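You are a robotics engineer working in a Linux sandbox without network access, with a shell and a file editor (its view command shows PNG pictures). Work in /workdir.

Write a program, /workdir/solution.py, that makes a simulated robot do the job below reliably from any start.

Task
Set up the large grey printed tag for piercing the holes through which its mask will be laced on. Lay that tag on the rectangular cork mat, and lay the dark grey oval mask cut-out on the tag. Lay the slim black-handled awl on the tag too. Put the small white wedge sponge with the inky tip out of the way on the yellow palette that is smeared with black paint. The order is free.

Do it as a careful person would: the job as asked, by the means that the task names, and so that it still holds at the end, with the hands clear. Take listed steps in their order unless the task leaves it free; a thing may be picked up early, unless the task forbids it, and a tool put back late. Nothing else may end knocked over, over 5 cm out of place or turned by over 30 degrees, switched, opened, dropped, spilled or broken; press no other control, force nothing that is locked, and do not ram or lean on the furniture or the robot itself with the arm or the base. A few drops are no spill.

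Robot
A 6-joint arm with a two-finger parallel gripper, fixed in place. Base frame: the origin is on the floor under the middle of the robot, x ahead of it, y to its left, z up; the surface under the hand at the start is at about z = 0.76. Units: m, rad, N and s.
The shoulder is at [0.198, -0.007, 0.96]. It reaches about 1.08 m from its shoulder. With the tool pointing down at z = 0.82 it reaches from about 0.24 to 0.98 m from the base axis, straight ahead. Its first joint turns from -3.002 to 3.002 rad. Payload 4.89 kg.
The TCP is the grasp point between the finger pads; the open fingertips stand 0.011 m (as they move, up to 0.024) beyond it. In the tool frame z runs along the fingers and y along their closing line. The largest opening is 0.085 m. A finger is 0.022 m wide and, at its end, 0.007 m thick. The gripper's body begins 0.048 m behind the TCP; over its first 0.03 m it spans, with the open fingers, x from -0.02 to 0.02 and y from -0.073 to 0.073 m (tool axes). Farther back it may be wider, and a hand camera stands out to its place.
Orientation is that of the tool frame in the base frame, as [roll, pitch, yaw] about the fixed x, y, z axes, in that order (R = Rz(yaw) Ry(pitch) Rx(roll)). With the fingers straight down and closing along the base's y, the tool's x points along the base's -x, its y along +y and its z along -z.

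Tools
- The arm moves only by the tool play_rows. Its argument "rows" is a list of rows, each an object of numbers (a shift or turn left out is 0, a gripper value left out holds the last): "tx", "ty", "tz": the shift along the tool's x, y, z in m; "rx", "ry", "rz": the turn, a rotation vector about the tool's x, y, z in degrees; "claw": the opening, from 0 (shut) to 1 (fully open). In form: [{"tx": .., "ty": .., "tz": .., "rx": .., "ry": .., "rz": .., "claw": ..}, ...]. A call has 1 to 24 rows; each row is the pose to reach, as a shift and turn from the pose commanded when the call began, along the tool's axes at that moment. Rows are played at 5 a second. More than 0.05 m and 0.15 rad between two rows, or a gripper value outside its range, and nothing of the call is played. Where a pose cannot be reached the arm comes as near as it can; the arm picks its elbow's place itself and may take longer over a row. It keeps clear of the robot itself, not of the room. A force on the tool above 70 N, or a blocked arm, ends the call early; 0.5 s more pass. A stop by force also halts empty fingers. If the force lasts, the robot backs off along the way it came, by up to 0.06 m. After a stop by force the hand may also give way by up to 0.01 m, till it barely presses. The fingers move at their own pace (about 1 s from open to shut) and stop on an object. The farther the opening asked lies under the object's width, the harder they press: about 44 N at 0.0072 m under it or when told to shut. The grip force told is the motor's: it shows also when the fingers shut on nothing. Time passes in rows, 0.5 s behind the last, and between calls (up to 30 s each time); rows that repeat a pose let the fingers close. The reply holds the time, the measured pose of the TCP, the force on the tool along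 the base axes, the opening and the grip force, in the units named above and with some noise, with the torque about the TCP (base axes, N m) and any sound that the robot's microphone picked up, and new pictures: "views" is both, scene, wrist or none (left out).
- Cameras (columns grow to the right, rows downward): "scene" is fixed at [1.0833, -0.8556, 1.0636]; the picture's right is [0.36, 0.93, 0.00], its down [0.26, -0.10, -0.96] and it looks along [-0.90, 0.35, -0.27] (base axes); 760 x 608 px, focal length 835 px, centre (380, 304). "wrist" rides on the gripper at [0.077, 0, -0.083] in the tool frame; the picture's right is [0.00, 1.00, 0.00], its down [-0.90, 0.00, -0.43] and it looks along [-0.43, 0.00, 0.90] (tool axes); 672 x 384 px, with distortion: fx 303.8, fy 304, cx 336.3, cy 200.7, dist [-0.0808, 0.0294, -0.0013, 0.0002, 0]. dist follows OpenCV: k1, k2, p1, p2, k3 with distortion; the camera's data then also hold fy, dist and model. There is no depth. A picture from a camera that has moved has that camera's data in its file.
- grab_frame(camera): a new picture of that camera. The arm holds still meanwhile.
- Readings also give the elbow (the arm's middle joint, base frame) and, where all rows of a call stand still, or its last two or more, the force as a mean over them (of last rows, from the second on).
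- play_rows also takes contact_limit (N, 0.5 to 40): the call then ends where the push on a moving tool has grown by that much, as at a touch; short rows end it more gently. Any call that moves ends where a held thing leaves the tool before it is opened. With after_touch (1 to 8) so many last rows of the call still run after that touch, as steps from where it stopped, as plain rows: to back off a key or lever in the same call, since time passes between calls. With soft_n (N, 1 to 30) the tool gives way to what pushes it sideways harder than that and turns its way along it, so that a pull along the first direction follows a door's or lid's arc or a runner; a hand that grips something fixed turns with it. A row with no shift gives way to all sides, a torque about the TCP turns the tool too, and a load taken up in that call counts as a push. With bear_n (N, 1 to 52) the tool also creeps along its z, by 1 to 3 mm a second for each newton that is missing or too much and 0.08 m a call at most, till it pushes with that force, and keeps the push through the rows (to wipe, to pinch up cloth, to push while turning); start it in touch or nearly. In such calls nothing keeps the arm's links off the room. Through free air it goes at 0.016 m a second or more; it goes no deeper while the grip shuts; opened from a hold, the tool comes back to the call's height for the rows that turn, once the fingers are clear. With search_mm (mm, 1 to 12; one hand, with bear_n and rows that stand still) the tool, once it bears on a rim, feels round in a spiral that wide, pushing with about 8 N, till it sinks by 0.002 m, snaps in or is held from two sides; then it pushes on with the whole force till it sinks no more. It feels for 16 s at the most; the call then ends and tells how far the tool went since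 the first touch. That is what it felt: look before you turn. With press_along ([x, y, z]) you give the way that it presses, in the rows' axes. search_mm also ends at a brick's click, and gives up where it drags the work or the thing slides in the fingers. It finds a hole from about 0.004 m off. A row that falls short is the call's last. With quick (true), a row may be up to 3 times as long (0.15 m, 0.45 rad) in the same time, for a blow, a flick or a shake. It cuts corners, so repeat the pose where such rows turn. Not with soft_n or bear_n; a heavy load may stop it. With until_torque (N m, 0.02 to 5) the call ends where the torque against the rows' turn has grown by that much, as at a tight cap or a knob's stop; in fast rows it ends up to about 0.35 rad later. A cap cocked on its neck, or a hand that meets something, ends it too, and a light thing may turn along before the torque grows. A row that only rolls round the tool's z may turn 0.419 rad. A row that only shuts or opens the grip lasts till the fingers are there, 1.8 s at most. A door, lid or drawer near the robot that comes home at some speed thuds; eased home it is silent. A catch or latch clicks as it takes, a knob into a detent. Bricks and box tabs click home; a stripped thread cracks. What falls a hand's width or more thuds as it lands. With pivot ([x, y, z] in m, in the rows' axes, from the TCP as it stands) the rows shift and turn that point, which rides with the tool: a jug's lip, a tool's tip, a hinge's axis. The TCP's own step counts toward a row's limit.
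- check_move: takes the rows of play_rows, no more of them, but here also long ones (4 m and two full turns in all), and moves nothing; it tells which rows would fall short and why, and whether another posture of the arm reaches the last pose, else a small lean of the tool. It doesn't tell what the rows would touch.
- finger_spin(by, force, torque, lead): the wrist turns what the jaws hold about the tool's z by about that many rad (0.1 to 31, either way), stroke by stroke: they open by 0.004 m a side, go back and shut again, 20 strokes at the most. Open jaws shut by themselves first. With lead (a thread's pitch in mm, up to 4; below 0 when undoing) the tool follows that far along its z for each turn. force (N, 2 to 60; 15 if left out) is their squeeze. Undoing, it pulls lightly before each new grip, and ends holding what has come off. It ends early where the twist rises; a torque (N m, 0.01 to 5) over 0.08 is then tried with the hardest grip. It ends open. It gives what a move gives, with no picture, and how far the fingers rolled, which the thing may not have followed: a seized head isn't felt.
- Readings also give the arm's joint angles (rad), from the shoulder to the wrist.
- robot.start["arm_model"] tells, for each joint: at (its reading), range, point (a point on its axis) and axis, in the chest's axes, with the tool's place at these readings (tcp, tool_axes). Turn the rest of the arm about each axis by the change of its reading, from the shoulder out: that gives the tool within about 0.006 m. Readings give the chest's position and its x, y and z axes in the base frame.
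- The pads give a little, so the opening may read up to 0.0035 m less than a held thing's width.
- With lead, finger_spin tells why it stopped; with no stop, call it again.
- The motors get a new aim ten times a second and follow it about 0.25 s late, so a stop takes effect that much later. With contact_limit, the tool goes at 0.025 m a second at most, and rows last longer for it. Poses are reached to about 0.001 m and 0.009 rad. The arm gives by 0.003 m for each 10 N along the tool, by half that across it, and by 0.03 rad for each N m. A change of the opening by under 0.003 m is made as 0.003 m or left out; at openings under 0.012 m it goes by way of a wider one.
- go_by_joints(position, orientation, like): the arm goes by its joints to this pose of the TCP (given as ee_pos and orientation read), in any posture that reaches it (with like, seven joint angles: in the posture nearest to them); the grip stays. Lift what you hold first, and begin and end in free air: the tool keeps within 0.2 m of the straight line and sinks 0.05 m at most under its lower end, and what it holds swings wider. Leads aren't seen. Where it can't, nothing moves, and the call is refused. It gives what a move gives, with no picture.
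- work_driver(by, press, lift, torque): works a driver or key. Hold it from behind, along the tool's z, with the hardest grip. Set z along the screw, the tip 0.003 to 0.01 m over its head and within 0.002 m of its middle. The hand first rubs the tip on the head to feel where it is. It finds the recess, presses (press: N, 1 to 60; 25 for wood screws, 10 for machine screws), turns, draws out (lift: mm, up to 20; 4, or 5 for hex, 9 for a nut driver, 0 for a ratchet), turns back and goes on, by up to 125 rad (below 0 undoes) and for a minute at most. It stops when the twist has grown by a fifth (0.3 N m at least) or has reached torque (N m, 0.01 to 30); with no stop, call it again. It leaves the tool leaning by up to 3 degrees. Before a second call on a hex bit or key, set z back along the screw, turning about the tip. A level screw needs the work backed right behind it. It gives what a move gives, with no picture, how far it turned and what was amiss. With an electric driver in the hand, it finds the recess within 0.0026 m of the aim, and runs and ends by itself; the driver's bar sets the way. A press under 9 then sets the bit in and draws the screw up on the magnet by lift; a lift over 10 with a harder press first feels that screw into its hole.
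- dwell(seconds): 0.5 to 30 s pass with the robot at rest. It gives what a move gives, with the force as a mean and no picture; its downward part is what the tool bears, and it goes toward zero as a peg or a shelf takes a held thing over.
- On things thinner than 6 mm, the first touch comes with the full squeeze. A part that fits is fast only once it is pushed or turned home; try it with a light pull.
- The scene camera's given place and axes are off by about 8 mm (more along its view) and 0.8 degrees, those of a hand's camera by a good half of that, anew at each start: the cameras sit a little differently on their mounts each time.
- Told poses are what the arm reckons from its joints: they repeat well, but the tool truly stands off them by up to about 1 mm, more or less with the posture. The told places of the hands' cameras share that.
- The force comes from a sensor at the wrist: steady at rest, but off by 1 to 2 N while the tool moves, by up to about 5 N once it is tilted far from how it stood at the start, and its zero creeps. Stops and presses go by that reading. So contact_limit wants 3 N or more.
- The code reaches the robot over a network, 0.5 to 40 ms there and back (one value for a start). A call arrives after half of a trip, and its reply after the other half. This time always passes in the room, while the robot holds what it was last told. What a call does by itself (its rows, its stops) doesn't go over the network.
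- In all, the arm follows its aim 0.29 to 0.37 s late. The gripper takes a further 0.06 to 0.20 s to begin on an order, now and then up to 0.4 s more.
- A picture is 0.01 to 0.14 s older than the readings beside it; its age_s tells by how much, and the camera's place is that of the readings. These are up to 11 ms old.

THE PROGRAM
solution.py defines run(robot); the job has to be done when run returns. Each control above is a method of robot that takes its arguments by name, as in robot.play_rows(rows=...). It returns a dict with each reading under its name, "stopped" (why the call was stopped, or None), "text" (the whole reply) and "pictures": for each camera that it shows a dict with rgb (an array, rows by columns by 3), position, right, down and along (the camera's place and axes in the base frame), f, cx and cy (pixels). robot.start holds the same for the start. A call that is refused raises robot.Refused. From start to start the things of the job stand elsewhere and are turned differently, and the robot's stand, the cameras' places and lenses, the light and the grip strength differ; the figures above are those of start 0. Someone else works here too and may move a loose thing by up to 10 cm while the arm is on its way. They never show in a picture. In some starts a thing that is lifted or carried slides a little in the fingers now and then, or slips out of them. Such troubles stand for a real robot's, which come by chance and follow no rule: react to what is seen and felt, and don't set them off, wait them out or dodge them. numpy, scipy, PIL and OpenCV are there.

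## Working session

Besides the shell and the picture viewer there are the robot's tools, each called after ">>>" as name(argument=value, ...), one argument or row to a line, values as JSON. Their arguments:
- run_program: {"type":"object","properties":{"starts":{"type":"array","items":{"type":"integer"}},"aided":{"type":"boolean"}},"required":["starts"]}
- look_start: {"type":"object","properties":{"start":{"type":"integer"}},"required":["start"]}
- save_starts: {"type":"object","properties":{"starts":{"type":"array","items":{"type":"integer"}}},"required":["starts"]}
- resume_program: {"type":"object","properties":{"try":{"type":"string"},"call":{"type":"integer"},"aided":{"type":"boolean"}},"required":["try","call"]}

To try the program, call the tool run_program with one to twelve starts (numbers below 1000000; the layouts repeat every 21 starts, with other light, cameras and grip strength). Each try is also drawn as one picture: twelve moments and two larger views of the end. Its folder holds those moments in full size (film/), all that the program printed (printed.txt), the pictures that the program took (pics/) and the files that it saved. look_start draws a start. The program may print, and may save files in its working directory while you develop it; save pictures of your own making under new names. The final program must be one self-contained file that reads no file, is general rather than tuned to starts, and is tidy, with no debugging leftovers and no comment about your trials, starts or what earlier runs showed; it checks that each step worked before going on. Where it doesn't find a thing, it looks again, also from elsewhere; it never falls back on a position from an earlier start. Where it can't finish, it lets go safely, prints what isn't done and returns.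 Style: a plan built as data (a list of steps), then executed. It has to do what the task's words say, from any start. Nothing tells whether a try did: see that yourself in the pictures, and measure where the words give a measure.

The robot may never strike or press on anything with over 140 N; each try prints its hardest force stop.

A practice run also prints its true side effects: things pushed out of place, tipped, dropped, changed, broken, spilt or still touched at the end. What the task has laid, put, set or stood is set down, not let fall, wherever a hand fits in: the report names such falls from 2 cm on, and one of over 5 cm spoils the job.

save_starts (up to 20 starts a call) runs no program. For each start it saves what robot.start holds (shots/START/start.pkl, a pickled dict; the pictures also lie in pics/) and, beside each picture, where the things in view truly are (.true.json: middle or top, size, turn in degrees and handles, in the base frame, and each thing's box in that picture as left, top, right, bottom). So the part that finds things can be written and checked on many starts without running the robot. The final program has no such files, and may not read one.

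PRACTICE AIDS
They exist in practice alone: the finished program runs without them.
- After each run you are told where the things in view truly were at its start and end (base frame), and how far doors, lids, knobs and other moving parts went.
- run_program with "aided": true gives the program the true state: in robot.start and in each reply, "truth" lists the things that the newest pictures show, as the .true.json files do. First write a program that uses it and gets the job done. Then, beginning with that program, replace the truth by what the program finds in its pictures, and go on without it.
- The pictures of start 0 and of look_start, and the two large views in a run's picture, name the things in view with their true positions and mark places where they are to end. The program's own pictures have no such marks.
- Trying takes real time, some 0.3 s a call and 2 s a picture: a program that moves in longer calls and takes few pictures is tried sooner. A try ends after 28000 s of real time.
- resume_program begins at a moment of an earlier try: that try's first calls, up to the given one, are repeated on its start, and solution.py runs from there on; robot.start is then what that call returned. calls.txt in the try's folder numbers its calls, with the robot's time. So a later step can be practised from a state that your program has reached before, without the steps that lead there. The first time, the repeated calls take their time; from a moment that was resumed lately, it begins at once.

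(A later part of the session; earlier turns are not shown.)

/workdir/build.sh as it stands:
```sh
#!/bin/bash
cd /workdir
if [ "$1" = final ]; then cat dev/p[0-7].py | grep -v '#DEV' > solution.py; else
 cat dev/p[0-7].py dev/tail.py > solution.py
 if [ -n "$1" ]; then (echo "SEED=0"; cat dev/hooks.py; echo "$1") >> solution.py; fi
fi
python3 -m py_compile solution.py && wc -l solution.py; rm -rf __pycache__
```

```bash
cd /workdir; ls; ls dev; wc -l dev/p*.py; cat dev/build.sh
```

```text
build.sh
dev
pics
runs
shots
solution.py
start0
tab.py
aided.py
base.py
brief.py
ed.py
hooks.py
lib.py
ortho.py
p0.py
p1.py
p2.py
p3.py
p4.py
p5.py
p6.py
p7.py
sheet.py
somestart.pkl
story.py
sum.sh
tail.py
   63 dev/p0.py
  206 dev/p1.py
  231 dev/p2.py
  187 dev/p3.py
  132 dev/p4.py
  196 dev/p5.py
  255 dev/p6.py
  320 dev/p7.py
 1590 totalcat: dev/build.sh: No such file or directory
```

```bash
cd /workdir/dev; cat p0.py p1.py
```

```text
"""Set up the printed tag for piercing.

The sponge goes onto the palette, the tag onto the cork mat, and the mask and
the awl onto the tag.  Everything is found in the wrist camera's pictures.
Thin cards are taken by their faces where they overhang their support.
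"""
import contextlib
import functools
import itertools
from dataclasses import dataclass

import cv2
import numpy as np
from scipy import ndimage
from scipy.optimize import least_squares
from scipy.spatial.transform import Rotation

UP = np.array([0.0, 0.0, 1.0])
TABLE_GUESS = 0.76
FULL_OPENING = 0.085
CAMERA_AT = np.array([0.077, 0.0, -0.083])
CAMERA_TILT = np.radians(25.5)


class Trouble(Exception):
    """A step did not work out; the message says what was seen or felt."""


class Slip(Trouble):
    """What was under or between the fingers has left them."""


# ---------------------------------------------------------------- geometry

def heading(angle):
    return np.array([np.cos(angle), np.sin(angle), 0.0])


def bearing(vector):
    return float(np.arctan2(vector[1], vector[0]))


def wrap(angle, period=2 * np.pi):
    return (angle + period / 2) % period - period / 2


def turn(rotation_vector):
    return Rotation.from_rotvec(rotation_vector).as_matrix()


def turn_between(first, second):
    """Rotation vector from one orientation to another, in the first one's axes."""
    return Rotation.from_matrix(first.T @ second).as_rotvec()


def at_height(point, z):
    return np.array([point[0], point[1], z])


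def gap(first, second):
    """Horizontal distance."""
    return float(np.hypot(first[0] - second[0], first[1] - second[1]))


# ------------------------------------------------------------------ camera

@dataclass
class Grid:
    """A level square of pixels in the base frame, seen from above."""
    centre: np.ndarray
    half: float
    pitch: float

    @property
    def size(self):
        return 2 * int(round(self.half / self.pitch)) + 1

    def world(self, col, row):
        col, row = np.asarray(col, float) - self.size // 2, np.asarray(row, float) - self.size // 2
        return self.centre + self.pitch * np.stack([col, -row, 0 * col], -1)

    def pixel(self, points):
        offset = (np.asarray(points) - self.centre) / self.pitch
        return np.stack([offset[..., 0], -offset[..., 1]], -1) + self.size // 2

    def stencil(self, *polygons, margin=0.0):
        """Which pixels lie inside the convex hull of one of the polygons, or within the margin of it."""
        inside = np.zeros((self.size, self.size), np.uint8)
        for polygon in polygons:
            cv2.fillConvexPoly(inside, cv2.convexHull(np.rint(self.pixel(polygon)).astype(np.int32)), 1)
        return cv2.dilate(inside, disc(margin / self.pitch)) > 0

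    def points(self, chosen, every=1):
        """The places of the chosen pixels, in every so many rows and columns."""
        return self.world(*(every * np.array(np.nonzero(chosen[::every, ::every].T))))


class View:
    """A wrist picture without distortion.  `mount` is the shared correction of the camera's place."""
    LENS = np.array([[380.0, 0, 470], [0, 380, 280], [0, 0, 1]])
    SIZE = (940, 540)

    def __init__(self, picture, mount, opening):
        self.mount = mount
        self.told_at = np.asarray(picture["position"])
        self.told_axes = np.column_stack([picture[key] for key in ("right", "down", "along")])
        lens = np.array([[picture["f"], 0, picture["cx"]], [0, picture.get("fy", picture["f"]), picture["cy"]], [0, 0, 1]])
        maps = cv2.initUndistortRectifyMap(lens, np.asarray(picture.get("dist", np.zeros(5))), None,
                                           self.LENS, self.SIZE, cv2.CV_32FC1)
        rgb = np.ascontiguousarray(picture["rgb"], np.uint8)
        self.rgb = cv2.remap(rgb, *maps, cv2.INTER_CUBIC, borderMode=cv2.BORDER_REPLICATE)
        inside = cv2.remap(np.ones(rgb.shape[:2], np.uint8), *maps, cv2.INTER_NEAREST)
        x, y = np.meshgrid(*[(np.arange(n) - self.LENS[k, 2]) / self.LENS[k, k] for k, n in enumerate(self.SIZE)])
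        beside_finger = np.abs(x) - 0.31 * opening / FULL_OPENING
        finger_line = np.interp(beside_finger, [-0.04, 0, 0.21, 0.49], [0.7, 0, 0, 0.23])
        self.clear = inside * (y < finger_line + np.interp(opening, [0.04, FULL_OPENING], [0.06, 0.13]))

    def pose(self, mount=None):
        mount = self.mount if mount is None else mount
        return self.told_at + self.told_axes @ mount[:3], self.told_axes @ turn(mount[3:6])

    def slopes(self, points):
        """Picture coordinates of points at focal length one."""
        origin, axes = self.pose()
        local = (points - origin) @ axes
        return local[..., :2] / np.maximum(local[..., 2:], 1e-3)

    def hits(self, slopes, z, mount=None):
        """Where the rays with these slopes meet the level z."""
        origin, axes = self.pose(mount)
        rays = np.column_stack([slopes, np.ones(len(slopes))]) @ axes.T
        return origin + rays * ((z - origin[2]) / rays[:, 2:])

    def sample(self, points):  #DEV
        where = (self.slopes(points) * self.LENS[0, 0] + self.LENS[:2, 2]).astype(np.float32)  #DEV
        rgb = cv2.remap(self.rgb, where, None, cv2.INTER_LINEAR, borderMode=cv2.BORDER_REPLICATE)  #DEV
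        return rgb.astype(np.float32), cv2.remap(self.clear, where, None, cv2.INTER_NEAREST) > 0  #DEV
  #DEV
    def shows(self, place):
        """Whether a thing at that place is wholly in sight, and seen steeply enough to be measured."""
        origin = self.pose()[0]
        rim = place.world(trace(place.thing.outline * 1.06, 0.01)[0])
        where = (self.slopes(rim) * self.LENS[0, 0] + self.LENS[:2, 2]).astype(np.float32)
        in_sight = cv2.remap(self.clear, where[None], None, cv2.INTER_NEAREST).all()
        return bool(in_sight) and gap(origin, place.at) < 0.65 * (origin[2] - place.at[2])

    def slid(self, place, z):
        """The place at height z that looks the same from here."""
        origin = self.pose()[0] - UP * place.thing.rise
        return place.moved((origin - place.at) * (z - place.at[2]) / (origin[2] - place.at[2]))

    def warp(self, grid):
        """The homography from a grid's pixels to the picture's."""
        origin, axes = self.pose()
        return self.LENS @ axes.T @ np.column_stack([[grid.pitch, 0, 0], [0, -grid.pitch, 0], grid.world(0, 0) - origin])

    def level(self, grid, image=None):
        """The picture as it falls on a grid, and which pixels are in sight."""
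        warp, size, inverse = self.warp(grid), (grid.size, grid.size), cv2.WARP_INVERSE_MAP
        image = cv2.warpPerspective(self.rgb if image is None else image, warp, size,
                                    flags=inverse | cv2.INTER_LINEAR, borderMode=cv2.BORDER_REPLICATE)
        return image.astype(np.float32), cv2.warpPerspective(self.clear, warp, size, flags=inverse) > 0


def median(layers):
    """The median of levelled pictures where they are in sight, and where any of them is."""
    count = sum(seen.astype(int) for _, seen in layers)[..., None]
    stack = np.sort([np.where(seen[..., None], image, np.inf) for image, seen in layers], axis=0)
    low, high = (np.take_along_axis(stack, index[None], 0)[0] for index in (np.maximum(count - 1, 0) // 2, count // 2))
    return np.where(count > 0, (low + high) / 2, 0).astype(np.float32), count[..., 0] > 0


def blur(image, sigma):
    return cv2.GaussianBlur(image, (0, 0), sigma)


def ramp(value, zero, one):
    return np.clip((value - zero) / (one - zero), 0, 1)


def brightness(rgb):
    """Log brightness, whose differences do not depend on the light."""
    return np.log(rgb.mean(-1, dtype=np.float32) + 12)


def disc(radius):
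    return cv2.getStructuringElement(cv2.MORPH_ELLIPSE, (2 * int(radius) + 1,) * 2)


def shrink(mask, radius):
    return cv2.erode(mask.astype(np.uint8), disc(radius)) > 0


def calibrate(views, centre):
    """The camera's offset on its mount, from marks on the table around the centre that several views show."""
    grid = Grid(centre, 0.42, 0.00125)
    layers = []
    for view in views:
        rgb, seen = view.level(grid)
        light = brightness(rgb)
        detail = np.clip(128 + 300 * (blur(light, 0.8) - blur(light, 6)), 0, 255).astype(np.uint8)
        layers.append((view, detail, shrink(seen, 12)))
    pairs = []
    for (a, first, seen_a), (b, second, seen_b) in itertools.combinations(layers, 2):
        corners = cv2.goodFeaturesToTrack(first, 120, 0.03, 12, mask=(seen_a & seen_b).astype(np.uint8), blockSize=9)
        if corners is None:
            continue
        there, ok, _ = cv2.calcOpticalFlowPyrLK(first, second, corners, None, maxLevel=2)
        back = cv2.calcOpticalFlowPyrLK(second, first, there, None, maxLevel=2)[0]
        good = (ok[:, 0] > 0) & (np.abs(back - corners).max((1, 2)) < 0.3) & (np.abs(there - corners).max((1, 2)) < 16)
        if good.sum() >= 5:
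            pairs.append((a, a.slopes(grid.world(*corners[good, 0].T)), b, b.slopes(grid.world(*there[good, 0].T))))

    def misfit(x):
        errors = [(a.hits(u, centre[2], x) - b.hits(v, centre[2], x))[:, :2].ravel() for a, u, b, v in pairs]
        return np.concatenate(errors + [0.05 * x])

    x = np.zeros(6)
    for scale in (0.003, 0.001, 0.0005):
        x = least_squares(misfit, x, loss="cauchy", f_scale=scale, x_scale=0.005).x
    return x


def raised_contours(views, grid):
    """Each view's contours, without those that lie flat on the grid's plane."""
    details = []
    for view in views:
        logs = np.log(view.rgb + np.float32(12))
        tones = np.dstack([logs.mean(2), 1.5 * (logs[..., 0] - logs[..., 1])])
        details.append(np.tanh((blur(tones, 1.3) - blur(tones, 3.5)) / 0.04))
    flat = median([view.level(grid, detail) for view, detail in zip(views, details)])[0]
    for view, own in zip(views, details):
        shared = cv2.warpPerspective(flat, view.warp(grid), view.SIZE)
        both, first, second = (blur((a * b).sum(2), 2.5) for a, b in ((own, shared), (own, own), (shared, shared)))
        yield own * ramp(both / (np.sqrt(first * second) + 0.02), 0.75, 0.45)[..., None]


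def relief(views, grid):
    """Heights above the grid at which the views' contours agree; zero where they tell nothing."""
    details = list(raised_contours(views, Grid(grid.centre, grid.half + 0.15, grid.pitch)))
    heights = np.arange(0, 0.15, 0.003)
    scores = []
    for height in heights:
        plane = Grid(grid.centre + UP * height, grid.half, grid.pitch)
        total = power = count = 0
        for view, detail in zip(views, details):
            layer, seen = view.level(plane, detail)
            layer *= seen[..., None]
            total, power, count = total + layer, power + layer * layer, count + seen.astype(np.float32)
        agreement = blur((total * total - power).sum(2) / np.maximum(count * (count - 1), 6), 2)
        score = agreement / (blur(power.sum(2) / np.maximum(count, 1), 2) + 0.05)
        scores.append(score - 0.5 / np.sqrt(np.maximum(count * (count - 1), 1)))
    scores = np.array(scores)
    best = scores.max(0)
    found = np.where(best > 0.24, heights[(scores >= best - 0.03).argmax(0)], 0)
    patches = ndimage.label(found > 0.013)[0]
    return found * (np.bincount(patches.ravel())[patches] >= 14)


def likeness(views, region, grid, slack=0):
    """Correlation of two views inside a polygon, give or take some pixels; None if they share too little of it."""
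    inside = grid.stencil(region, margin=0.005)
    layers = [view.level(grid) for view in views]
    shared = inside & shrink(layers[0][1] & layers[1][1], 0.006 / grid.pitch)
    if shared.sum() < 0.2 * inside.sum():
        return None
    first, second = (blur(light, 1) - blur(light, 4) for light in (brightness(rgb) for rgb, _ in layers))
    shifts = itertools.product(range(-slack, slack + 1), repeat=2)
    return max(float(np.corrcoef(first[shared], np.roll(second, shift, (0, 1))[shared])[0, 1]) for shift in shifts)
```

```bash
cd /workdir/dev; cat p2.py p3.py
```

```text
# ---------------------------------------------------------- finding things

def box(length, width, middle=0.0):
    """Corners of a rectangle in a thing's own axes (x along its length)."""
    return np.array([[1, 1], [-1, 1], [-1, -1], [1, -1]]) * [length / 2, width / 2] + [middle, 0]


def oval(length, width):
    angle = np.linspace(0, 2 * np.pi, 36, endpoint=False)
    return np.column_stack([np.cos(angle) * length / 2, np.sin(angle) * width / 2])


def mirrored(half_in_mm):
    half = np.array(half_in_mm) / 1000
    return np.vstack([half, half[-2:0:-1] * [1, -1]])


def trace(polygon, step=0.0007):
    """Points along a polygon's sides, and the side's direction at each."""
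    points, angles = [], []
    for a, b in zip(polygon, np.roll(polygon, -1, 0)):
        count = int(np.linalg.norm(b - a) / step) + 1
        points.append(a + np.outer((np.arange(count) + 0.5) / count, b - a))
        angles.append(np.full(count, bearing(b - a)))
    return np.vstack(points), np.concatenate(angles)


def cues(views, grid):
    """Maps of what tells the things apart, as the median of the views on a grid."""
    rgb, seen = median([view.level(grid) for view in views])
    seen = shrink(seen, 1)
    mm = 0.001 / grid.pitch
    logs = np.log(rgb + 12)
    light = brightness(rgb)
    red, yellow = (blur(logs[..., k] - logs[..., k + 1], mm) for k in (0, 1))
    white = blur(cv2.dilate(blur(light, 2 * mm), np.ones((int(80 * mm),) * 2)), 15 * mm)
    sigma = max(0.8 * mm, 0.7)
    slopes = [np.gradient(blur(channel, sigma) * sigma) for channel in (light, 1.5 * red, yellow)]
    xx, xy, yy = (sum(s[i] * s[j] for s in slopes) for i, j in ((1, 1), (1, 0), (0, 0)))
    maps = {"light": light, "shade": white - light, "dark": ramp(white - light, 0.6, 1.1),
            "grey": ramp(yellow, 0.45, 0.25), "ochre": ramp(yellow, 0.35, 0.55) * ramp(red, 0.75, 0.55),
            "yellow": ramp(yellow - np.abs(red), 0.08, 0.25) * ramp(yellow, 0.2, 0.35) * ramp(white - light, 1.3, 1.0),
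            "busy": ramp(blur(np.abs(blur(light, sigma) - blur(light, 2.5 * mm + 0.7)), 1.5 * mm), 0.012, 0.04)}
    maps["black"] = maps["dark"] * (np.abs(red) < 0.25)
    for name, floor in (("edge", 0.03), ("faint edge", 0.01)):
        maps[name + " cos"], maps[name + " sin"] = np.array([yy - xx, 2 * xy]) / (xx + yy + floor ** 2)
    return {name: (layer * seen).astype(np.float32) for name, layer in maps.items()} | {"seen": seen.astype(np.float32)}


class Probe:
    """Means of the cues over shapes turned by one yaw, for every place on the grid at once."""

    def __init__(self, maps, pitch, yaw):
        self.maps, self.yaw = maps, yaw
        self.to_pixels = np.array([[np.cos(yaw), -np.sin(yaw)], [-np.sin(yaw), -np.cos(yaw)]]) / pitch

    def area(self, cue, polygon):
        corners = polygon @ self.to_pixels
        reach = int(np.abs(corners).max()) + 2
        fine = np.zeros((4 * (2 * reach + 1),) * 2, np.uint8)
        cv2.fillPoly(fine, [np.rint((corners + reach) * 4 + 1.5).astype(np.int32)], 255)
        kernel = cv2.resize(fine, None, fx=0.25, fy=0.25, interpolation=cv2.INTER_AREA).astype(np.float32)
        return self.spread(cue, kernel / kernel.sum())

    def line(self, cue, polygon):
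        points, angles = trace(polygon)
        return self.spread(cue, self.splat(points, np.ones_like(angles)))

    def edge(self, polygon, cue="edge"):
        """Near one where contours run along the polygon's sides."""
        points, angles = trace(polygon)
        doubled = 2 * (angles + self.yaw)
        return np.maximum(self.spread(cue + " cos", self.splat(points, np.cos(doubled)))
                          + self.spread(cue + " sin", self.splat(points, np.sin(doubled))), 0)

    def framed(self, polygon, cue="edge"):
        """Like edge, but low where one of the sides is missing."""
        sides = [self.edge(np.array(ends), cue) for ends in zip(polygon, np.roll(polygon, -1, 0))]
        return np.prod(np.add(sides, 0.02), axis=0) ** (1 / len(sides))

    def splat(self, points, weights):
        pixels = points @ self.to_pixels
        reach = int(np.abs(pixels).max()) + 2
        kernel = np.zeros((2 * reach + 1,) * 2, np.float32)
        for corner in itertools.product((0, 1), repeat=2):
            near = np.floor(pixels).astype(int) + corner
            np.add.at(kernel, (near[:, 1] + reach, near[:, 0] + reach), weights * np.prod(1 - np.abs(pixels - near), 1))
        return kernel / len(points)

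    def spread(self, cue, kernel):
        return cv2.filter2D(self.maps[cue], -1, kernel, borderType=cv2.BORDER_CONSTANT)


def looks_like_tag(probe):
    face = box(TAG.length - 0.01, TAG.width - 0.01)
    return probe.framed(TAG.outline) * ramp(probe.area("grey", face), 0.2, 0.6) * ramp(probe.area("busy", face), 0.2, 0.5)


def looks_like_mat(probe):
    margin = probe.line("ochre", box(MAT.length - 0.012, MAT.width - 0.012))
    return probe.framed(MAT.outline, "faint edge") * ramp(margin, 0.2, 0.7)


def looks_like_palette(probe):
    rim, paint = probe.line("yellow", PALETTE.outline * 0.9), probe.area("dark", PALETTE.outline * 0.7)
    return probe.edge(PALETTE.outline) ** 0.5 * ramp(rim, 0.08, 0.45) * ramp(paint, 0.2, 0.5)


def looks_like_mask(probe):
    face = MASK.outline * 0.85
    shade = probe.area("shade", face)
    stands_out = ramp(shade - probe.line("shade", oval(0.09, 0.062)), 0, 0.4)
    return (probe.edge(MASK.outline) * ramp(probe.area("busy", face * 0.7), 0.3, 0.7) * ramp(shade, 0.15, 0.4)
            * ramp(shade, 1.6, 1.2)
            * ramp(probe.area("grey", face), 0.2, 0.6) * (0.5 + 0.5 * stands_out))


def looks_like_awl(probe):
    """A black bar with a white butt behind it, and a ferrule and a needle ahead; its middle is the handle's."""
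    handle, butt, ferrule = box(0.102, 0.009), box(0.020, 0.008, -0.0655), box(0.004, 0.006, 0.0555)
    black = probe.area("light", handle)
    ends = ramp(probe.area("light", butt) - black, 0.3, 1.2) * ramp(probe.area("light", ferrule) - black, 0.1, 1.1)
    tips = probe.edge(box(0.036, 0.002, 0.0765), "faint edge") + probe.edge(box(0.025, 0.012, -0.0655), "faint edge")
    return ramp(probe.area("dark", handle), 0.5, 1) * ends * (0.2 + 0.5 * probe.edge(box(0.105, 0.014)) + 0.2 * tips)


def looks_like_sponge(probe):
    """A plain white block with an inky end."""
    body, ink = box(0.028, 0.018, -0.006), box(0.007, 0.020, 0.021)
    inky = ramp(probe.area("light", body) - probe.area("light", ink), 0.3, 0.9)
    white = ramp(probe.area("shade", body), 0.35, 0.1) * ramp(probe.area("grey", body), 0.3, 0.8)
    return inky * white * ramp(probe.area("busy", body * 0.7), 0.8, 0.3) * probe.framed(SPONGE.outline, "faint edge")


@dataclass(frozen=True, eq=False)
class Thing:
    name: str
    outline: np.ndarray
    thickness: float
    rise: float          # height of its visible outline over what it lies on
    period: float        # turn after which it looks the same
    judge: object
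    least_score: float

    @property
    def length(self):
        return float(np.ptp(self.outline[:, 0]))

    @property
    def width(self):
        return float(np.ptp(self.outline[:, 1]))

    @property
    def radius(self):
        return float(np.linalg.norm(self.outline, axis=1).max())


MASK_SHAPE = mirrored([(38, 0), (34, 7), (26, 13.5), (16, 17.5), (2, 19), (-1, 23.5), (-8, 25.5), (-14, 23.5),
                       (-17, 18), (-25, 14.5), (-33, 8), (-38, 0)])
TAG = Thing("tag", box(0.171, 0.088), 0.001, 0.001, np.pi, looks_like_tag, 0.45)
MAT = Thing("mat", box(0.200, 0.114), 0.008, 0.008, np.pi, looks_like_mat, 0.6)
PALETTE = Thing("palette", oval(0.124, 0.078), 0.009, 0.005, np.pi, looks_like_palette, 0.3)
MASK = Thing("mask", MASK_SHAPE, 0.001, 0.001, 2 * np.pi, looks_like_mask, 0.44)
AWL = Thing("awl", box(0.19, 0.014), 0.014, 0.007, 2 * np.pi, looks_like_awl, 0.45)
SPONGE = Thing("sponge", box(0.048, 0.025), 0.018, 0.011, 2 * np.pi, looks_like_sponge, 0.38)


@dataclass
class Place:
    """Where a thing lies: its middle at the height of its underside, and its yaw."""
    thing: Thing
    at: np.ndarray
    yaw: float
    score: float = 0.0

    def world(self, points):
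        points = np.asarray(points)
        return self.at + points[..., :1] * heading(self.yaw) + points[..., 1:2] * heading(self.yaw + np.pi / 2)

    def own(self, points):
        return (np.asarray(points) - self.at) @ np.column_stack([heading(self.yaw), heading(self.yaw + np.pi / 2)])

    @property
    def outline(self):
        return self.world(self.thing.outline)

    @property
    def top(self):
        return self.at[2] + self.thing.thickness

    def filled(self, step=0.008):
        """Points all over the underside."""
        rim = trace(self.thing.outline, step)[0]
        return self.world(np.vstack([rim * scale for scale in np.arange(1, 0, -2 * step / self.thing.width)]))

    def moved(self, shift):
        return Place(self.thing, self.at + shift, self.yaw, self.score)

    def is_like(self, other, distance):
        """Whether both lie alike, within this distance at the middle and twice that at the ends."""
        return gap(self.at, other.at) < distance and abs(wrap(self.yaw - other.yaw, np.pi)) * self.thing.radius < 2 * distance

    def depth(self, points):
        """How far points lie inside the outline; negative outside."""
        contour = (self.thing.outline * 1000).astype(np.float32)
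        return np.array([cv2.pointPolygonTest(contour, tuple(p), True) for p in self.own(np.atleast_2d(points)) * 1000]) / 1000


def best_place(thing, views, centre, reach, pitch, yaws):
    """The best fit of a thing that lies within reach of the centre, and at its height."""
    grid = Grid(centre + UP * thing.rise, reach + thing.radius + 0.02, pitch)
    maps = cues(views, grid)
    within = np.hypot(*np.ogrid[[slice(-(grid.size // 2), grid.size // 2 + 1)] * 2]) * pitch <= reach
    if EXCL is not None: within = within & (np.linalg.norm((grid.world(*np.meshgrid(*[np.arange(grid.size)]*2))-EXCL)[...,:2],axis=-1)>0.03)  #DEV
    best = Place(thing, centre, yaws[0])
    for yaw in yaws:
        scores = thing.judge(Probe(maps, pitch, yaw)) * within
        row, col = np.unravel_index(scores.argmax(), scores.shape)
        if scores[row, col] > best.score:
            best = Place(thing, at_height(grid.world(col, row), centre[2]), yaw, float(scores[row, col]))
    return best


def find(thing, views, centre, reach):
    """Search coarsely around the centre and at its height, then finely around the best fit."""
    pitch = 0.002 if reach > 0.2 or thing.width > 0.06 else 0.0015
    step = min(0.007 / thing.radius, 0.17)
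    rough = best_place(thing, views, centre, reach, pitch, np.arange(0, thing.period, step))
    yaws = rough.yaw + np.add.outer(np.arange(0, thing.period, np.pi), np.linspace(-step, step, 9)).ravel()
    return best_place(thing, views, rough.at, 0.005, 0.0008, yaws)

# --------------------------------------------------------------------- arm

JOINT_SPARE = np.array([0.04, 0.15, 0.27, 0.15, 0.15, 0.15])
MAST_ANGLE = -1.85       # turned farther than this, the first joint brings the arm against the robot's mast


@dataclass
class Pose:
    """The TCP's place, the tool's axes and the opening of the fingers."""
    at: np.ndarray
    axes: np.ndarray
    opening: float

    def moved(self, shift):
        return Pose(self.at + shift, self.axes, self.opening)

    def opened(self, opening):
        return Pose(self.at, self.axes, opening)

    def world(self, points):
        return self.at + points @ self.axes.T

    def is_near(self, other, distance, angle):
        return np.linalg.norm(self.at - other.at) < distance and np.linalg.norm(turn_between(self.axes, other.axes)) < angle


def downward(yaw):
    """Fingers straight down, the camera on the side that yaw points to."""
    return np.column_stack([heading(yaw), heading(yaw - np.pi / 2), -UP])


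def slanted(yaw, pitch, side):
    """One finger over the other, pointing along yaw and down by pitch; side +1 has the camera on the left."""
    x, z = side * heading(yaw + np.pi / 2), heading(yaw) * np.cos(pitch) - UP * np.sin(pitch)
    return np.column_stack([x, np.cross(z, x), z])


def finger_reach(opening):
    """How far the fingertips stand beyond the TCP; they swing on links."""
    return np.sqrt(0.0575 ** 2 - (0.037 - (FULL_OPENING - opening) / 2) ** 2) - 0.033


def hand_balls(opening):
    """The hand as balls (x, y, z, radius) in the tool frame."""
    half, tip = opening / 2, finger_reach(opening)
    finger = [(x, half + 0.004, tip - back, 0.005) for x in (-0.006, 0.006) for back in (0.005, 0.015, 0.025)]
    finger += [(0, half + 0.011, tip - 0.04, 0.014), (0, 0.6 * half + 0.03, tip - 0.065, 0.017), (0, 0.056, -0.068, 0.018)]
    balls = finger + [(x, -y, z, r) for x, y, z, r in finger]
    balls += [(0, 0, -0.085, 0.04), (0, 0, -0.125, 0.042), (0, 0, -0.17, 0.042)]
    balls += [(0.08, 0, -0.094, 0.024), (0.05, 0, -0.108, 0.012), (-0.046, 0, -0.085, 0.019), (-0.046, 0, -0.103, 0.019)]
    return np.array(balls)


class Chain:
    """The arm's kinematics, from the model that the robot gives."""

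    def __init__(self, start):
        model = start["arm_model"]
        chest, chest_axes = np.array(start["chest position"]), np.array(start["chest axes"])
        real = [k for k, axis in enumerate(model["axis"]) if np.any(axis)]
        self.real, self.home = real, np.array(model["at"])[real]
        self.low, self.high = np.array(model["range"])[real].T
        self.low[0] = max(self.low[0], MAST_ANGLE)
        self.points = chest + np.array(model["point"])[real] @ chest_axes
        self.axes = np.array(model["axis"])[real] @ chest_axes
        self.axes /= np.linalg.norm(self.axes, axis=1, keepdims=True)
        self.tcp = chest + np.array(model["tcp"]) @ chest_axes
        self.tool = Rotation.from_euler("xyz", start["orientation"]).as_matrix()
        self.base = at_height(self.points[0], 0)

    def forward(self, angles):
        """The TCP, the tool's axes, and each joint's point and axis."""
        rotation, shift, points, axes = np.eye(3), np.zeros(3), [], []
        for step, point, axis in zip(turn(self.axes * (angles - self.home)[:, None]), self.points, self.axes):
            points.append(rotation @ point + shift)
            axes.append(rotation @ axis)
            rotation = rotation @ step
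            shift = points[-1] - rotation @ point
        return rotation @ self.tcp + shift, rotation @ self.tool, np.array(points), np.array(axes)

    def solve(self, pose, spare=0.0):
        """Joint angles in the start's posture, or None if they are not within their ranges by spare."""
        angles = self.home.copy()
        angles[0] += wrap(bearing(pose.at - self.base) - bearing(self.tcp - self.base))
        axes = self.forward(angles)[1]
        angles[5] += turn_between(axes, pose.axes)[2]
        for _ in range(30):
            tcp, axes, points, joint_axes = self.forward(angles)
            error = np.concatenate([pose.at - tcp, axes @ turn_between(axes, pose.axes)])
            if np.abs(error).max() < 1e-4:
                angles[5] = wrap(angles[5])
                return angles if np.all((angles > self.low + spare) & (angles < self.high - spare)) else None
            jacobian = np.vstack([np.cross(joint_axes, tcp - points).T, joint_axes.T])
            change = np.linalg.solve(jacobian.T @ jacobian + 1e-5 * np.eye(6), jacobian.T @ error)
            angles += change * min(1.0, 0.4 / np.abs(change).max())
            angles[2] = max(angles[2], 0.02)
        return None

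    def reaches(self, *poses):
        return all(self.solve(pose, JOINT_SPARE) is not None for pose in poses)

    def wrist_balls(self, angles):
        points = self.forward(angles)[2]
        return np.column_stack([points[3:5], [0.065, 0.065]])


class Arm:
    """Moves the tool through poses given in the base frame."""

    def __init__(self, robot):
        self.robot = robot
        self.chain = Chain(robot.start)
        self.reading = robot.start
        self.aim = self.pose
        self.blocked = []

    @property
    def pose(self):
        axes = Rotation.from_euler("xyz", self.reading["orientation"]).as_matrix()
        return Pose(np.array(self.reading["ee_pos"]), axes, min(self.reading["opening"], FULL_OPENING))

    @property
    def angles(self):
        return np.array(self.reading["joint angles"])[self.chain.real]

    def raised(self, pose, floor):
        """The pose lifted toward the floor as far as the arm reaches, and its joint angles."""
        for rise in np.linspace(max(floor - pose.at[2], 0), 0, 6):
            angles = self.chain.solve(pose.moved(UP * rise), JOINT_SPARE / 2)
            if angles is not None:
                return pose.moved(UP * rise), angles
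        return pose, self.angles

    def settle(self):
        """Reckon further moves from where the tool really is."""
        self.aim = self.pose.opened(self.aim.opening)

    def steps(self, way, stride, swing):
        poses, last = [], self.aim
        for pose in way:
            rotation = turn_between(last.axes, pose.axes)
            count = int(max(np.linalg.norm(pose.at - last.at) / stride, np.linalg.norm(rotation) / swing)) + 1
            for part in np.arange(1, count + 1) / count:
                poses.append(Pose(last.at + (pose.at - last.at) * part, last.axes @ turn(rotation * part),
                                  last.opening + (pose.opening - last.opening) * part))
            last = pose
        return poses

    def row(self, pose):
        shift = (pose.at - self.aim.at) @ self.aim.axes
        rotation = np.degrees(turn_between(self.aim.axes, pose.axes))
        values = (*shift, *rotation, np.clip(pose.opening / FULL_OPENING, 0, 1))
        return dict(zip(("tx", "ty", "tz", "rx", "ry", "rz", "claw"), map(float, values)))

    def play(self, way, stride=0.04, swing=0.13, **options):
        """Go through the poses; returns why the robot stopped early, or None."""
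        poses = self.steps(way, stride, swing)
        for first in range(0, len(poses), 24):
            part = poses[first:first + 24]
            self.reading = self.robot.play_rows(rows=[self.row(pose) for pose in part], **options)
            self.aim = part[-1]
            stopped = self.reading["stopped"]
            if not stopped and not self.pose.is_near(self.aim, 0.01, 0.08):
                stopped = "the arm fell short"
            if stopped:
                self.settle()
                return stopped
        return None

    def move(self, *way, **options):
        stopped = self.play(way, **options)
        if stopped and "left the tool" in stopped:
            raise Slip(stopped)
        if stopped:
            self.blocked.append(self.pose)
            raise Trouble(stopped)

    def leave_mast(self):
        """Turn the first joint into the range that is planned with."""
        angles = self.angles
        if angles[0] < self.chain.low[0] + JOINT_SPARE[0]:
            angles[0] = self.chain.low[0] + 2 * JOINT_SPARE[0]
            self.move(Pose(*self.chain.forward(angles)[:2], self.aim.opening))

    def set_opening(self, opening):
        self.move(*[self.aim.opened(opening)] * 3)
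```

```bash
cd /workdir/dev; cat p4.py p5.py
```

```text
# ------------------------------------------------------------------- bench

class Bench:
    """The table's top and edge, what stands on it, and where the job's things were last seen."""

    def __init__(self, views, centre):
        self.table = centre[2]
        self.grid = Grid(centre, 0.54, 0.002)
        self.places = {}
        maps = cues(views, self.grid)
        white = np.percentile(maps["light"][maps["seen"] > 0], 90)
        dark = cv2.morphologyEx((blur(maps["light"], 1) < white - 1.0).astype(np.uint8), cv2.MORPH_OPEN, disc(15))
        patches = ndimage.label(dark)[0]
        floor = patches == 1 + np.bincount(patches.ravel())[1:].argmax()
        self.insets = (ndimage.distance_transform_edt(~floor) - ndimage.distance_transform_edt(floor)) * self.grid.pitch
        self.heights = relief(views, self.grid) * (self.insets > 0.012)
        light, paint = maps["light"], cv2.dilate(shrink(maps["dark"] > 0.5, 5).astype(np.uint8), disc(17))
        self.contours = blur(np.abs(blur(light, 0.6) - blur(light, 1.6)), 0.8) > 0.0125
        self.strewn = self.contours & (self.insets > 0.015) & (paint == 0)
        self.gather()

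    def gather(self):
        """The tops of what stands on the table as points, and a map of what lies flat on it: not specks or paint."""
        tops = cv2.dilate(self.heights, np.ones((2, 2)))[::2, ::2]
        rows, cols = np.nonzero(tops > 0.013)
        self.clutter = self.grid.world(2 * cols - 0.5, 2 * rows - 0.5) + UP * tops[rows, cols, None]
        patches = ndimage.label(cv2.dilate(self.strewn.astype(np.uint8), disc(1)), np.ones((3, 3)))[0]
        large = self.strewn & (np.bincount(patches.ravel())[patches] > 450)
        self.litter = cv2.dilate(cv2.morphologyEx(large.astype(np.float32), cv2.MORPH_CLOSE, disc(20)), disc(3))

    def read(self, layer, points):
        col, row = np.moveaxis(self.grid.pixel(points), -1, 0)
        return ndimage.map_coordinates(layer, [np.atleast_1d(row), np.atleast_1d(col)], order=1, mode="nearest")

    def inset(self, points):
        """How far points lie inside the table's edge; negative beyond it."""
        return self.read(self.insets, points)

    def take_out(self, place):
        """Remove a thing of the job from the maps; what holds it up stays under its middle."""
        covered = self.grid.stencil(place.outline, margin=0.014)
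        self.heights[covered & (self.heights < place.top - self.table + 0.015)] = 0
        self.strewn[covered] = False
        if self.is_raised(place):
            middle = np.rint(self.grid.pixel(place.at)).astype(int)
            cv2.circle(self.heights, tuple(map(int, middle)), 7, place.at[2] - self.table, -1)
        self.gather()

    def is_raised(self, place):
        return place.at[2] > self.table + 0.02

    def supports(self, thing):
        """The places of the things that this one may lie on."""
        under = {TAG: [MAT], MASK: [TAG, MAT], AWL: [TAG, MAT], SPONGE: [PALETTE, TAG, MAT]}.get(thing, [])
        return [self.places[other] for other in under if other in self.places]

    def level(self, thing, point):
        """The height of what a thing lies on at that point."""
        return max([self.table] + [place.top for place in self.supports(thing) if place.depth(point)[0] > 0])

    def taken(self, points, *ignored):
        """Which of the points on the table are covered by something."""
        covered = (self.read(self.litter, points) > 0.5) | (self.read(self.heights, points) > 0.007)
        for thing, place in self.places.items():
            if thing not in ignored:
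                covered |= place.depth(points) > -0.004
        return covered

    def hazards(self, place):
        """What it costs to slide a card from this place over each pixel: litter a little, what stands up much."""
        others = [self.places[thing].outline for thing in (MAT, PALETTE, TAG) if thing in self.places and thing is not place.thing]
        bumps = (self.heights > 0.007) | self.grid.stencil(*others)
        return (0.01 * self.litter + 0.05 * bumps) * ~self.grid.stencil(place.outline, margin=0.002)

    def brinks(self, place):
        """Places where a card overhangs the edge yet stays put: straight along its axes, or anywhere with a twist."""
        keep = min(0.018, 0.13 * place.thing.length)
        lengths = np.arange(0.005, 0.5, 0.005)
        for direction in place.yaw + np.arange(4) * np.pi / 2:
            insets = self.inset(place.at + np.outer(lengths, heading(direction)))
            for length, inset in zip(lengths[:(insets < keep).argmax()], insets):
                if inset < keep + 0.018:
                    yield 5 * length, place.moved(heading(direction) * length), 0.012 if inset > keep + 0.005 else 0.006
        points = self.grid.points(np.abs(self.insets - keep - 0.003) < self.grid.pitch / 2)
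        points = points[np.unique(np.rint(points / 0.03), axis=0, return_index=True)[1]]
        for point, twist in itertools.product(points, np.radians(np.arange(-80, 81, 20))):
            if gap(point, place.at) < 0.5:
                yield 1 + 5 * gap(point, place.at) + abs(twist), Place(place.thing, at_height(point, place.at[2]), place.yaw + twist), 0.006

    def obstacles(self, *ignored):
        loose = [place.filled() + UP * thing.thickness for thing, place in self.places.items()
                 if thing not in ignored and place.top > self.table + 0.012]
        return np.vstack([self.clutter] + loose)

    def over_table(self, balls):
        """The least room between the balls and the table."""
        return float(np.min(np.hypot(np.maximum(balls[:, 2] - self.table, 0),
                                     np.maximum(-self.inset(balls[:, :3]), 0)) - balls[:, 3]))

    def raised_spots(self):
        """Middles of level patches above the table."""
        for height in np.arange(0.012, 0.1, 0.003):
            patches, count = ndimage.label(np.abs(self.heights - height) < 0.002)
            for index in np.nonzero(np.bincount(patches.ravel())[1:] > 60)[0] + 1:
                row, col = ndimage.center_of_mass(patches == index)
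                yield self.grid.world(col, row) + UP * height

    def search(self, thing, views):
        """The best fit of a thing anywhere on the table."""
        fits = [find(thing, views, self.grid.centre, 0.46)]
        fits += [find(thing, views, at_height(under.at, under.top), under.thing.radius) for under in self.supports(thing)]
        if thing is MASK:
            fits += [find(thing, views, spot, 0.03) for spot in self.raised_spots()]
        return max(fits, key=lambda place: place.score)


def room(balls, tops):
    """The least room between balls and upright pins with these tops; 5 cm at the most."""
    low, high = (balls[:, :3] - balls[:, 3:] - 0.05).min(0), (balls[:, :3] + balls[:, 3:] + 0.05).max(0)
    tops = tops[np.all(tops > low, 1) & np.all(tops[:, :2] < high[:2], 1)]
    if not len(tops):
        return 0.05
    offsets = balls[:, None, :3] - tops
    offsets[..., 2] = np.maximum(offsets[..., 2], 0)
    return float(min(0.05, (np.linalg.norm(offsets, axis=2).min(1) - balls[:, 3]).min()))


def balls_at(pose, load=None):
    """The hand's balls, and those of what it holds, in the base frame."""
    balls = hand_balls(pose.opening) if load is None else np.vstack([hand_balls(pose.opening), load])
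    return np.column_stack([pose.world(balls[:, :3]), balls[:, 3]])

# ------------------------------------------------------------------- grips

def placed(pose, place):
    """A pose given in a thing's own axes, for the thing at that place."""
    spin = turn(UP * place.yaw)
    return Pose(place.at + spin @ pose.at, spin @ pose.axes, pose.opening)


def leaning(yaw, roll, tilt):
    return downward(yaw) @ turn(np.radians([roll, tilt, 0]))


def standing(point, axes, openings, floor):
    """The pose whose axis runs through the point and whose fingertips come down to the floor at these openings."""
    lowest = min((axes @ [x, y * (opening / 2 + 0.007), finger_reach(opening)])[2]
                 for x in (-0.011, 0.011) for y in (-1, 1) for opening in openings)
    return Pose(point + axes[:, 2] * (floor - lowest - point[2]) / axes[2, 2], axes, openings[0])


@dataclass
class Pinch:
    """A grip from above across a thick thing; poses are in the thing's own axes."""
    thing: Thing
    pose: Pose
    shut: float
    release: float
    cost: float

    @property
    def carrying(self):
        return self.pose.opened(self.shut)

    def load(self):
        radius = self.thing.thickness / 2
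        middle = Place(self.thing, UP * radius, 0).filled() * [1 - radius / self.thing.length, 1 - radius / self.thing.width, 1]
        return np.column_stack([(middle - self.pose.at) @ self.pose.axes, np.full(len(middle), radius)])

    def taking(self):
        return [self.pose.moved(UP * 0.07), self.pose.moved(UP * 0.03), self.pose]

    def laying(self):
        return [self.pose.opened(self.release).moved(UP * rise) for rise in (0.06, 0.03, 0)]


def pinches(thing):
    along, wide, shut, release = {AWL: (0.0, 0.03, 0.0, 0.022), SPONGE: (0.005, 0.042, 0.016, 0.036)}[thing]
    rolls = (0, 4, -4, 8, -8, 12, -12) if thing is AWL else (0, 7, -7, 13, -13, 18, -18)
    for yaw, roll, tilt in itertools.product((0, np.pi), rolls, (0, 12, -12, 24, -24)):
        pose = standing(np.array([along, 0, 0.007]), leaning(yaw, roll, tilt), (wide, shut or thing.width), 0.0015)
        yield Pinch(thing, pose, shut, release, 0.0003 * abs(roll) + 0.0002 * abs(tilt))


class Bite:
    """A grip by the faces of a card, at a rim that overhangs; poses are in the card's own axes."""
    SCOOP_PITCH, LAY_PITCH, LEAVE_PITCH = np.radians([35, 42, 62])
    WIDE, DEPTH = 0.028, 0.017
    shut = 0.0

    def __init__(self, thing, yaw, aside, side):
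        self.thing, self.yaw, self.aside, self.side = thing, yaw, aside, side
        self.ahead, self.left = heading(yaw), heading(yaw + np.pi / 2)
        rim = trace(thing.outline)[0]
        along, across = rim @ self.ahead[:2], rim @ self.left[:2]
        near = along[np.abs(across - aside) < 0.011].min()
        self.rim, self.span = self.ahead * near + self.left * aside, along.max() - near
        self.cost = 0.05 * abs(aside) + 0.01 * abs(np.sin(2 * yaw))

    def under(self, point, pitch, opening, depth):
        """The pose with this point on the lower pad, depth behind its tip."""
        axes = slanted(self.yaw, pitch, self.side)
        normal = self.ahead * np.sin(pitch) + UP * np.cos(pitch)
        return Pose(point + axes[:, 2] * (depth - finger_reach(opening)) + normal * opening / 2, axes, opening)

    def tipped(self, angle, span=None):
        """Where the rim is when the card is tipped up about a line span ahead of it."""
        return self.rim + (span or self.span) * (self.ahead * (1 - np.cos(angle)) + UP * np.sin(angle))

    @property
    def carrying(self):
        return self.under(self.tipped(self.LAY_PITCH), self.LAY_PITCH, 0, self.DEPTH - 0.001)

    def load(self):
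        points = Place(self.thing, -self.rim, 0).filled(0.012)
        ahead = points @ self.ahead + finger_reach(0) - self.DEPTH
        return np.column_stack([self.side * points @ self.left, 0 * ahead, ahead, np.full(len(ahead), 0.002)])

    def taking(self):
        pose = self.under(self.rim, self.SCOOP_PITCH, self.WIDE, self.DEPTH)
        beside = pose.moved(-self.ahead * 0.027)
        return [beside.moved(UP * 0.08), beside, pose]

    def shutting(self, on_post):
        """Shut and tip the card up.  On a narrow post it is tipped as the fingers close, so that the post stays."""
        pitch = self.SCOOP_PITCH
        if on_post:
            stages = [(4, 0.024), (8, 0.02), (12, 0.016), (16, 0.012), (28, 0), (35, 0)]
            return [self.under(self.tipped(np.radians(angle), 0.68 * self.span), pitch, opening, self.DEPTH)
                    for angle, opening in stages]
        angles = np.linspace(min(self.WIDE / 2 / self.span, pitch), pitch, 4)[1:]
        return [self.taking()[-1].opened(0)] * 3 + [self.under(self.tipped(a), pitch, 0, self.DEPTH) for a in angles]

    def letting_down(self):
        """With the far edge down and the fingers open: lower the rim, then slip the finger out from under it."""
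        pitch, depth = self.LAY_PITCH, self.DEPTH - 0.001
        lowest = np.arcsin(min((depth * np.sin(pitch) + 0.007 * np.cos(pitch) + 0.002) / self.span, 0.6))
        way = [self.under(self.tipped(angle), pitch, self.WIDE, depth)
               for angle in np.linspace(max(pitch - self.WIDE / 2 / self.span, lowest), lowest, 8)]
        tip = self.tipped(lowest) + way[0].axes[:, 2] * depth
        way += [self.under(tip, angle, self.WIDE, 0) for angle in np.linspace(pitch, self.LEAVE_PITCH, 7)]
        return way + [way[-1].moved(-self.ahead * 0.025)]

    def laying(self):
        way = self.letting_down()
        return [self.carrying.moved(UP * 0.03), way[0], way[7], way[-1], way[-1].moved(UP * 0.06)]

    def aimed(self, goal):
        """Where to aim: a card creeps ahead as it is let down, and turns if it is held off its middle."""
        creep = heading(goal.yaw + self.yaw) * 0.04 * self.span
        return Place(self.thing, goal.at - creep, goal.yaw + 2.3 * self.aside)


def bites(thing):
    """A card is taken square to its sides; the oval mask also aslant."""
    for yaw, side in itertools.product(np.radians(np.arange(0, 360, 45 if thing is MASK else 90)), (-1, 1)):
        breadth = np.ptp(thing.outline @ heading(yaw + np.pi / 2)[:2])
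        outmost = breadth / 2 - min(0.02, breadth / 6)
        for aside in (0, outmost, -outmost, 0.75 * outmost, -0.75 * outmost):
            yield Bite(thing, yaw, aside, side)


def slide(place, end, bow):
    """A card's places on its way to the end, bowed to one side; in stretches of 13 cm at the most."""
    line, twist = end.at - place.at, end.yaw - place.yaw
    count = int(max(np.linalg.norm(line) + abs(bow), 0.13 * abs(twist)) / 0.13) + 1
    aside = heading(bearing(line) + np.pi / 2) * bow
    way = [Place(place.thing, place.at + line * part + aside * np.sin(np.pi * part), place.yaw + twist * part)
           for part in np.linspace(0, 1, 3 * count + 1)]
    return [way[first:first + 4] for first in range(0, 3 * count, 3)]


# ------------------------------------------------------------------- goals

def on_paint(worker):
    """Places for the sponge on the palette's paint, clear of what else lies there; each with its cost."""
    palette = worker.bench.places[PALETTE]
    grid = Grid(palette.at + UP * PALETTE.rise, PALETTE.radius, 0.002)
    maps = cues([worker.seen_in[PALETTE]], grid)
    points = grid.points(maps["black"] > 0.5)
    paint = points[palette.depth(points) > 0.004]
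    middle = at_height(paint.mean(0) if len(paint) > 50 else palette.at, palette.top)
    for shift, yaw in itertools.product((0, 0.008, -0.008, 0.016, -0.016), np.radians(np.arange(0, 360, 20))):
        yield (0.15 * abs(shift) + 0.008 * abs(np.sin(yaw)),
               Place(SPONGE, middle + heading(palette.yaw) * shift, palette.yaw + yaw))


def square_on_mat(worker):
    mat = worker.bench.places[MAT]
    for along, yaw in itertools.product((0, 0.008, -0.008), (0, np.pi)):
        yield 0.6 * abs(along), Place(TAG, at_height(mat.world([along, 0]), mat.top), mat.yaw + yaw)


def on_far_half(worker):
    """Places for the mask that leave the near strip of the tag to the awl."""
    tag = worker.bench.places[TAG]
    away = heading(tag.yaw + np.pi / 2)
    away *= np.sign(away @ (tag.at - worker.arm.chain.base))
    for along, yaw in itertools.product((0, 0.025, -0.025), np.radians(np.arange(0, 360, 15))):
        breadth = np.abs(MASK.outline @ [np.sin(yaw), np.cos(yaw)]).max()
        shift = heading(tag.yaw) * along + away * max(TAG.width / 2 - breadth - 0.005, 0)
        yield 0.05 * abs(along) + 0.5 * breadth, Place(MASK, at_height(tag.at + shift, tag.top), tag.yaw + yaw)


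def beside_mask(worker):
    """Places for the awl along the tag, between the mask and the tag's rim."""
    tag, mask = worker.bench.places[TAG], worker.bench.places.get(MASK)
    for aside, yaw in itertools.product(np.arange(-0.032, 0.033, 0.002), (0, np.pi)):
        spare = TAG.width / 2 - abs(aside)
        if mask is not None and tag.depth(mask.at)[0] > -0.03:
            across = tag.own(mask.outline)[:, 1]
            spare = min(spare, max(aside - across.max(), across.min() - aside) - 0.003)
        yield 0.02 - spare, Place(AWL, at_height(tag.world([0, aside]), tag.top), tag.yaw + yaw)


def out_of_the_way(bench, place, keep_clear):
    """Bare places on the table near a thing that has to make way."""
    steps = np.arange(-0.24, 0.241, 0.03)
    others = np.vstack([keep_clear] + [other.filled() for thing, other in bench.places.items() if thing is not place.thing])
    for x, y, yaw in itertools.product(steps, steps, np.radians([0, 35, -35, 70, -70])):
        spot = Place(place.thing, at_height(place.at + [x, y, 0], bench.table), place.yaw + yaw)
        points = spot.filled(0.012)
        if bench.inset(points).min() > 0.025 and bench.read(bench.heights, points).max() < 0.005:
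            if room(np.column_stack([points, np.zeros(len(points))]), others + UP) > 0.035:
                yield 0.04 * np.hypot(x, y) + 0.002 * abs(yaw) + 0.04 * bench.read(bench.litter, points).mean(), spot
```

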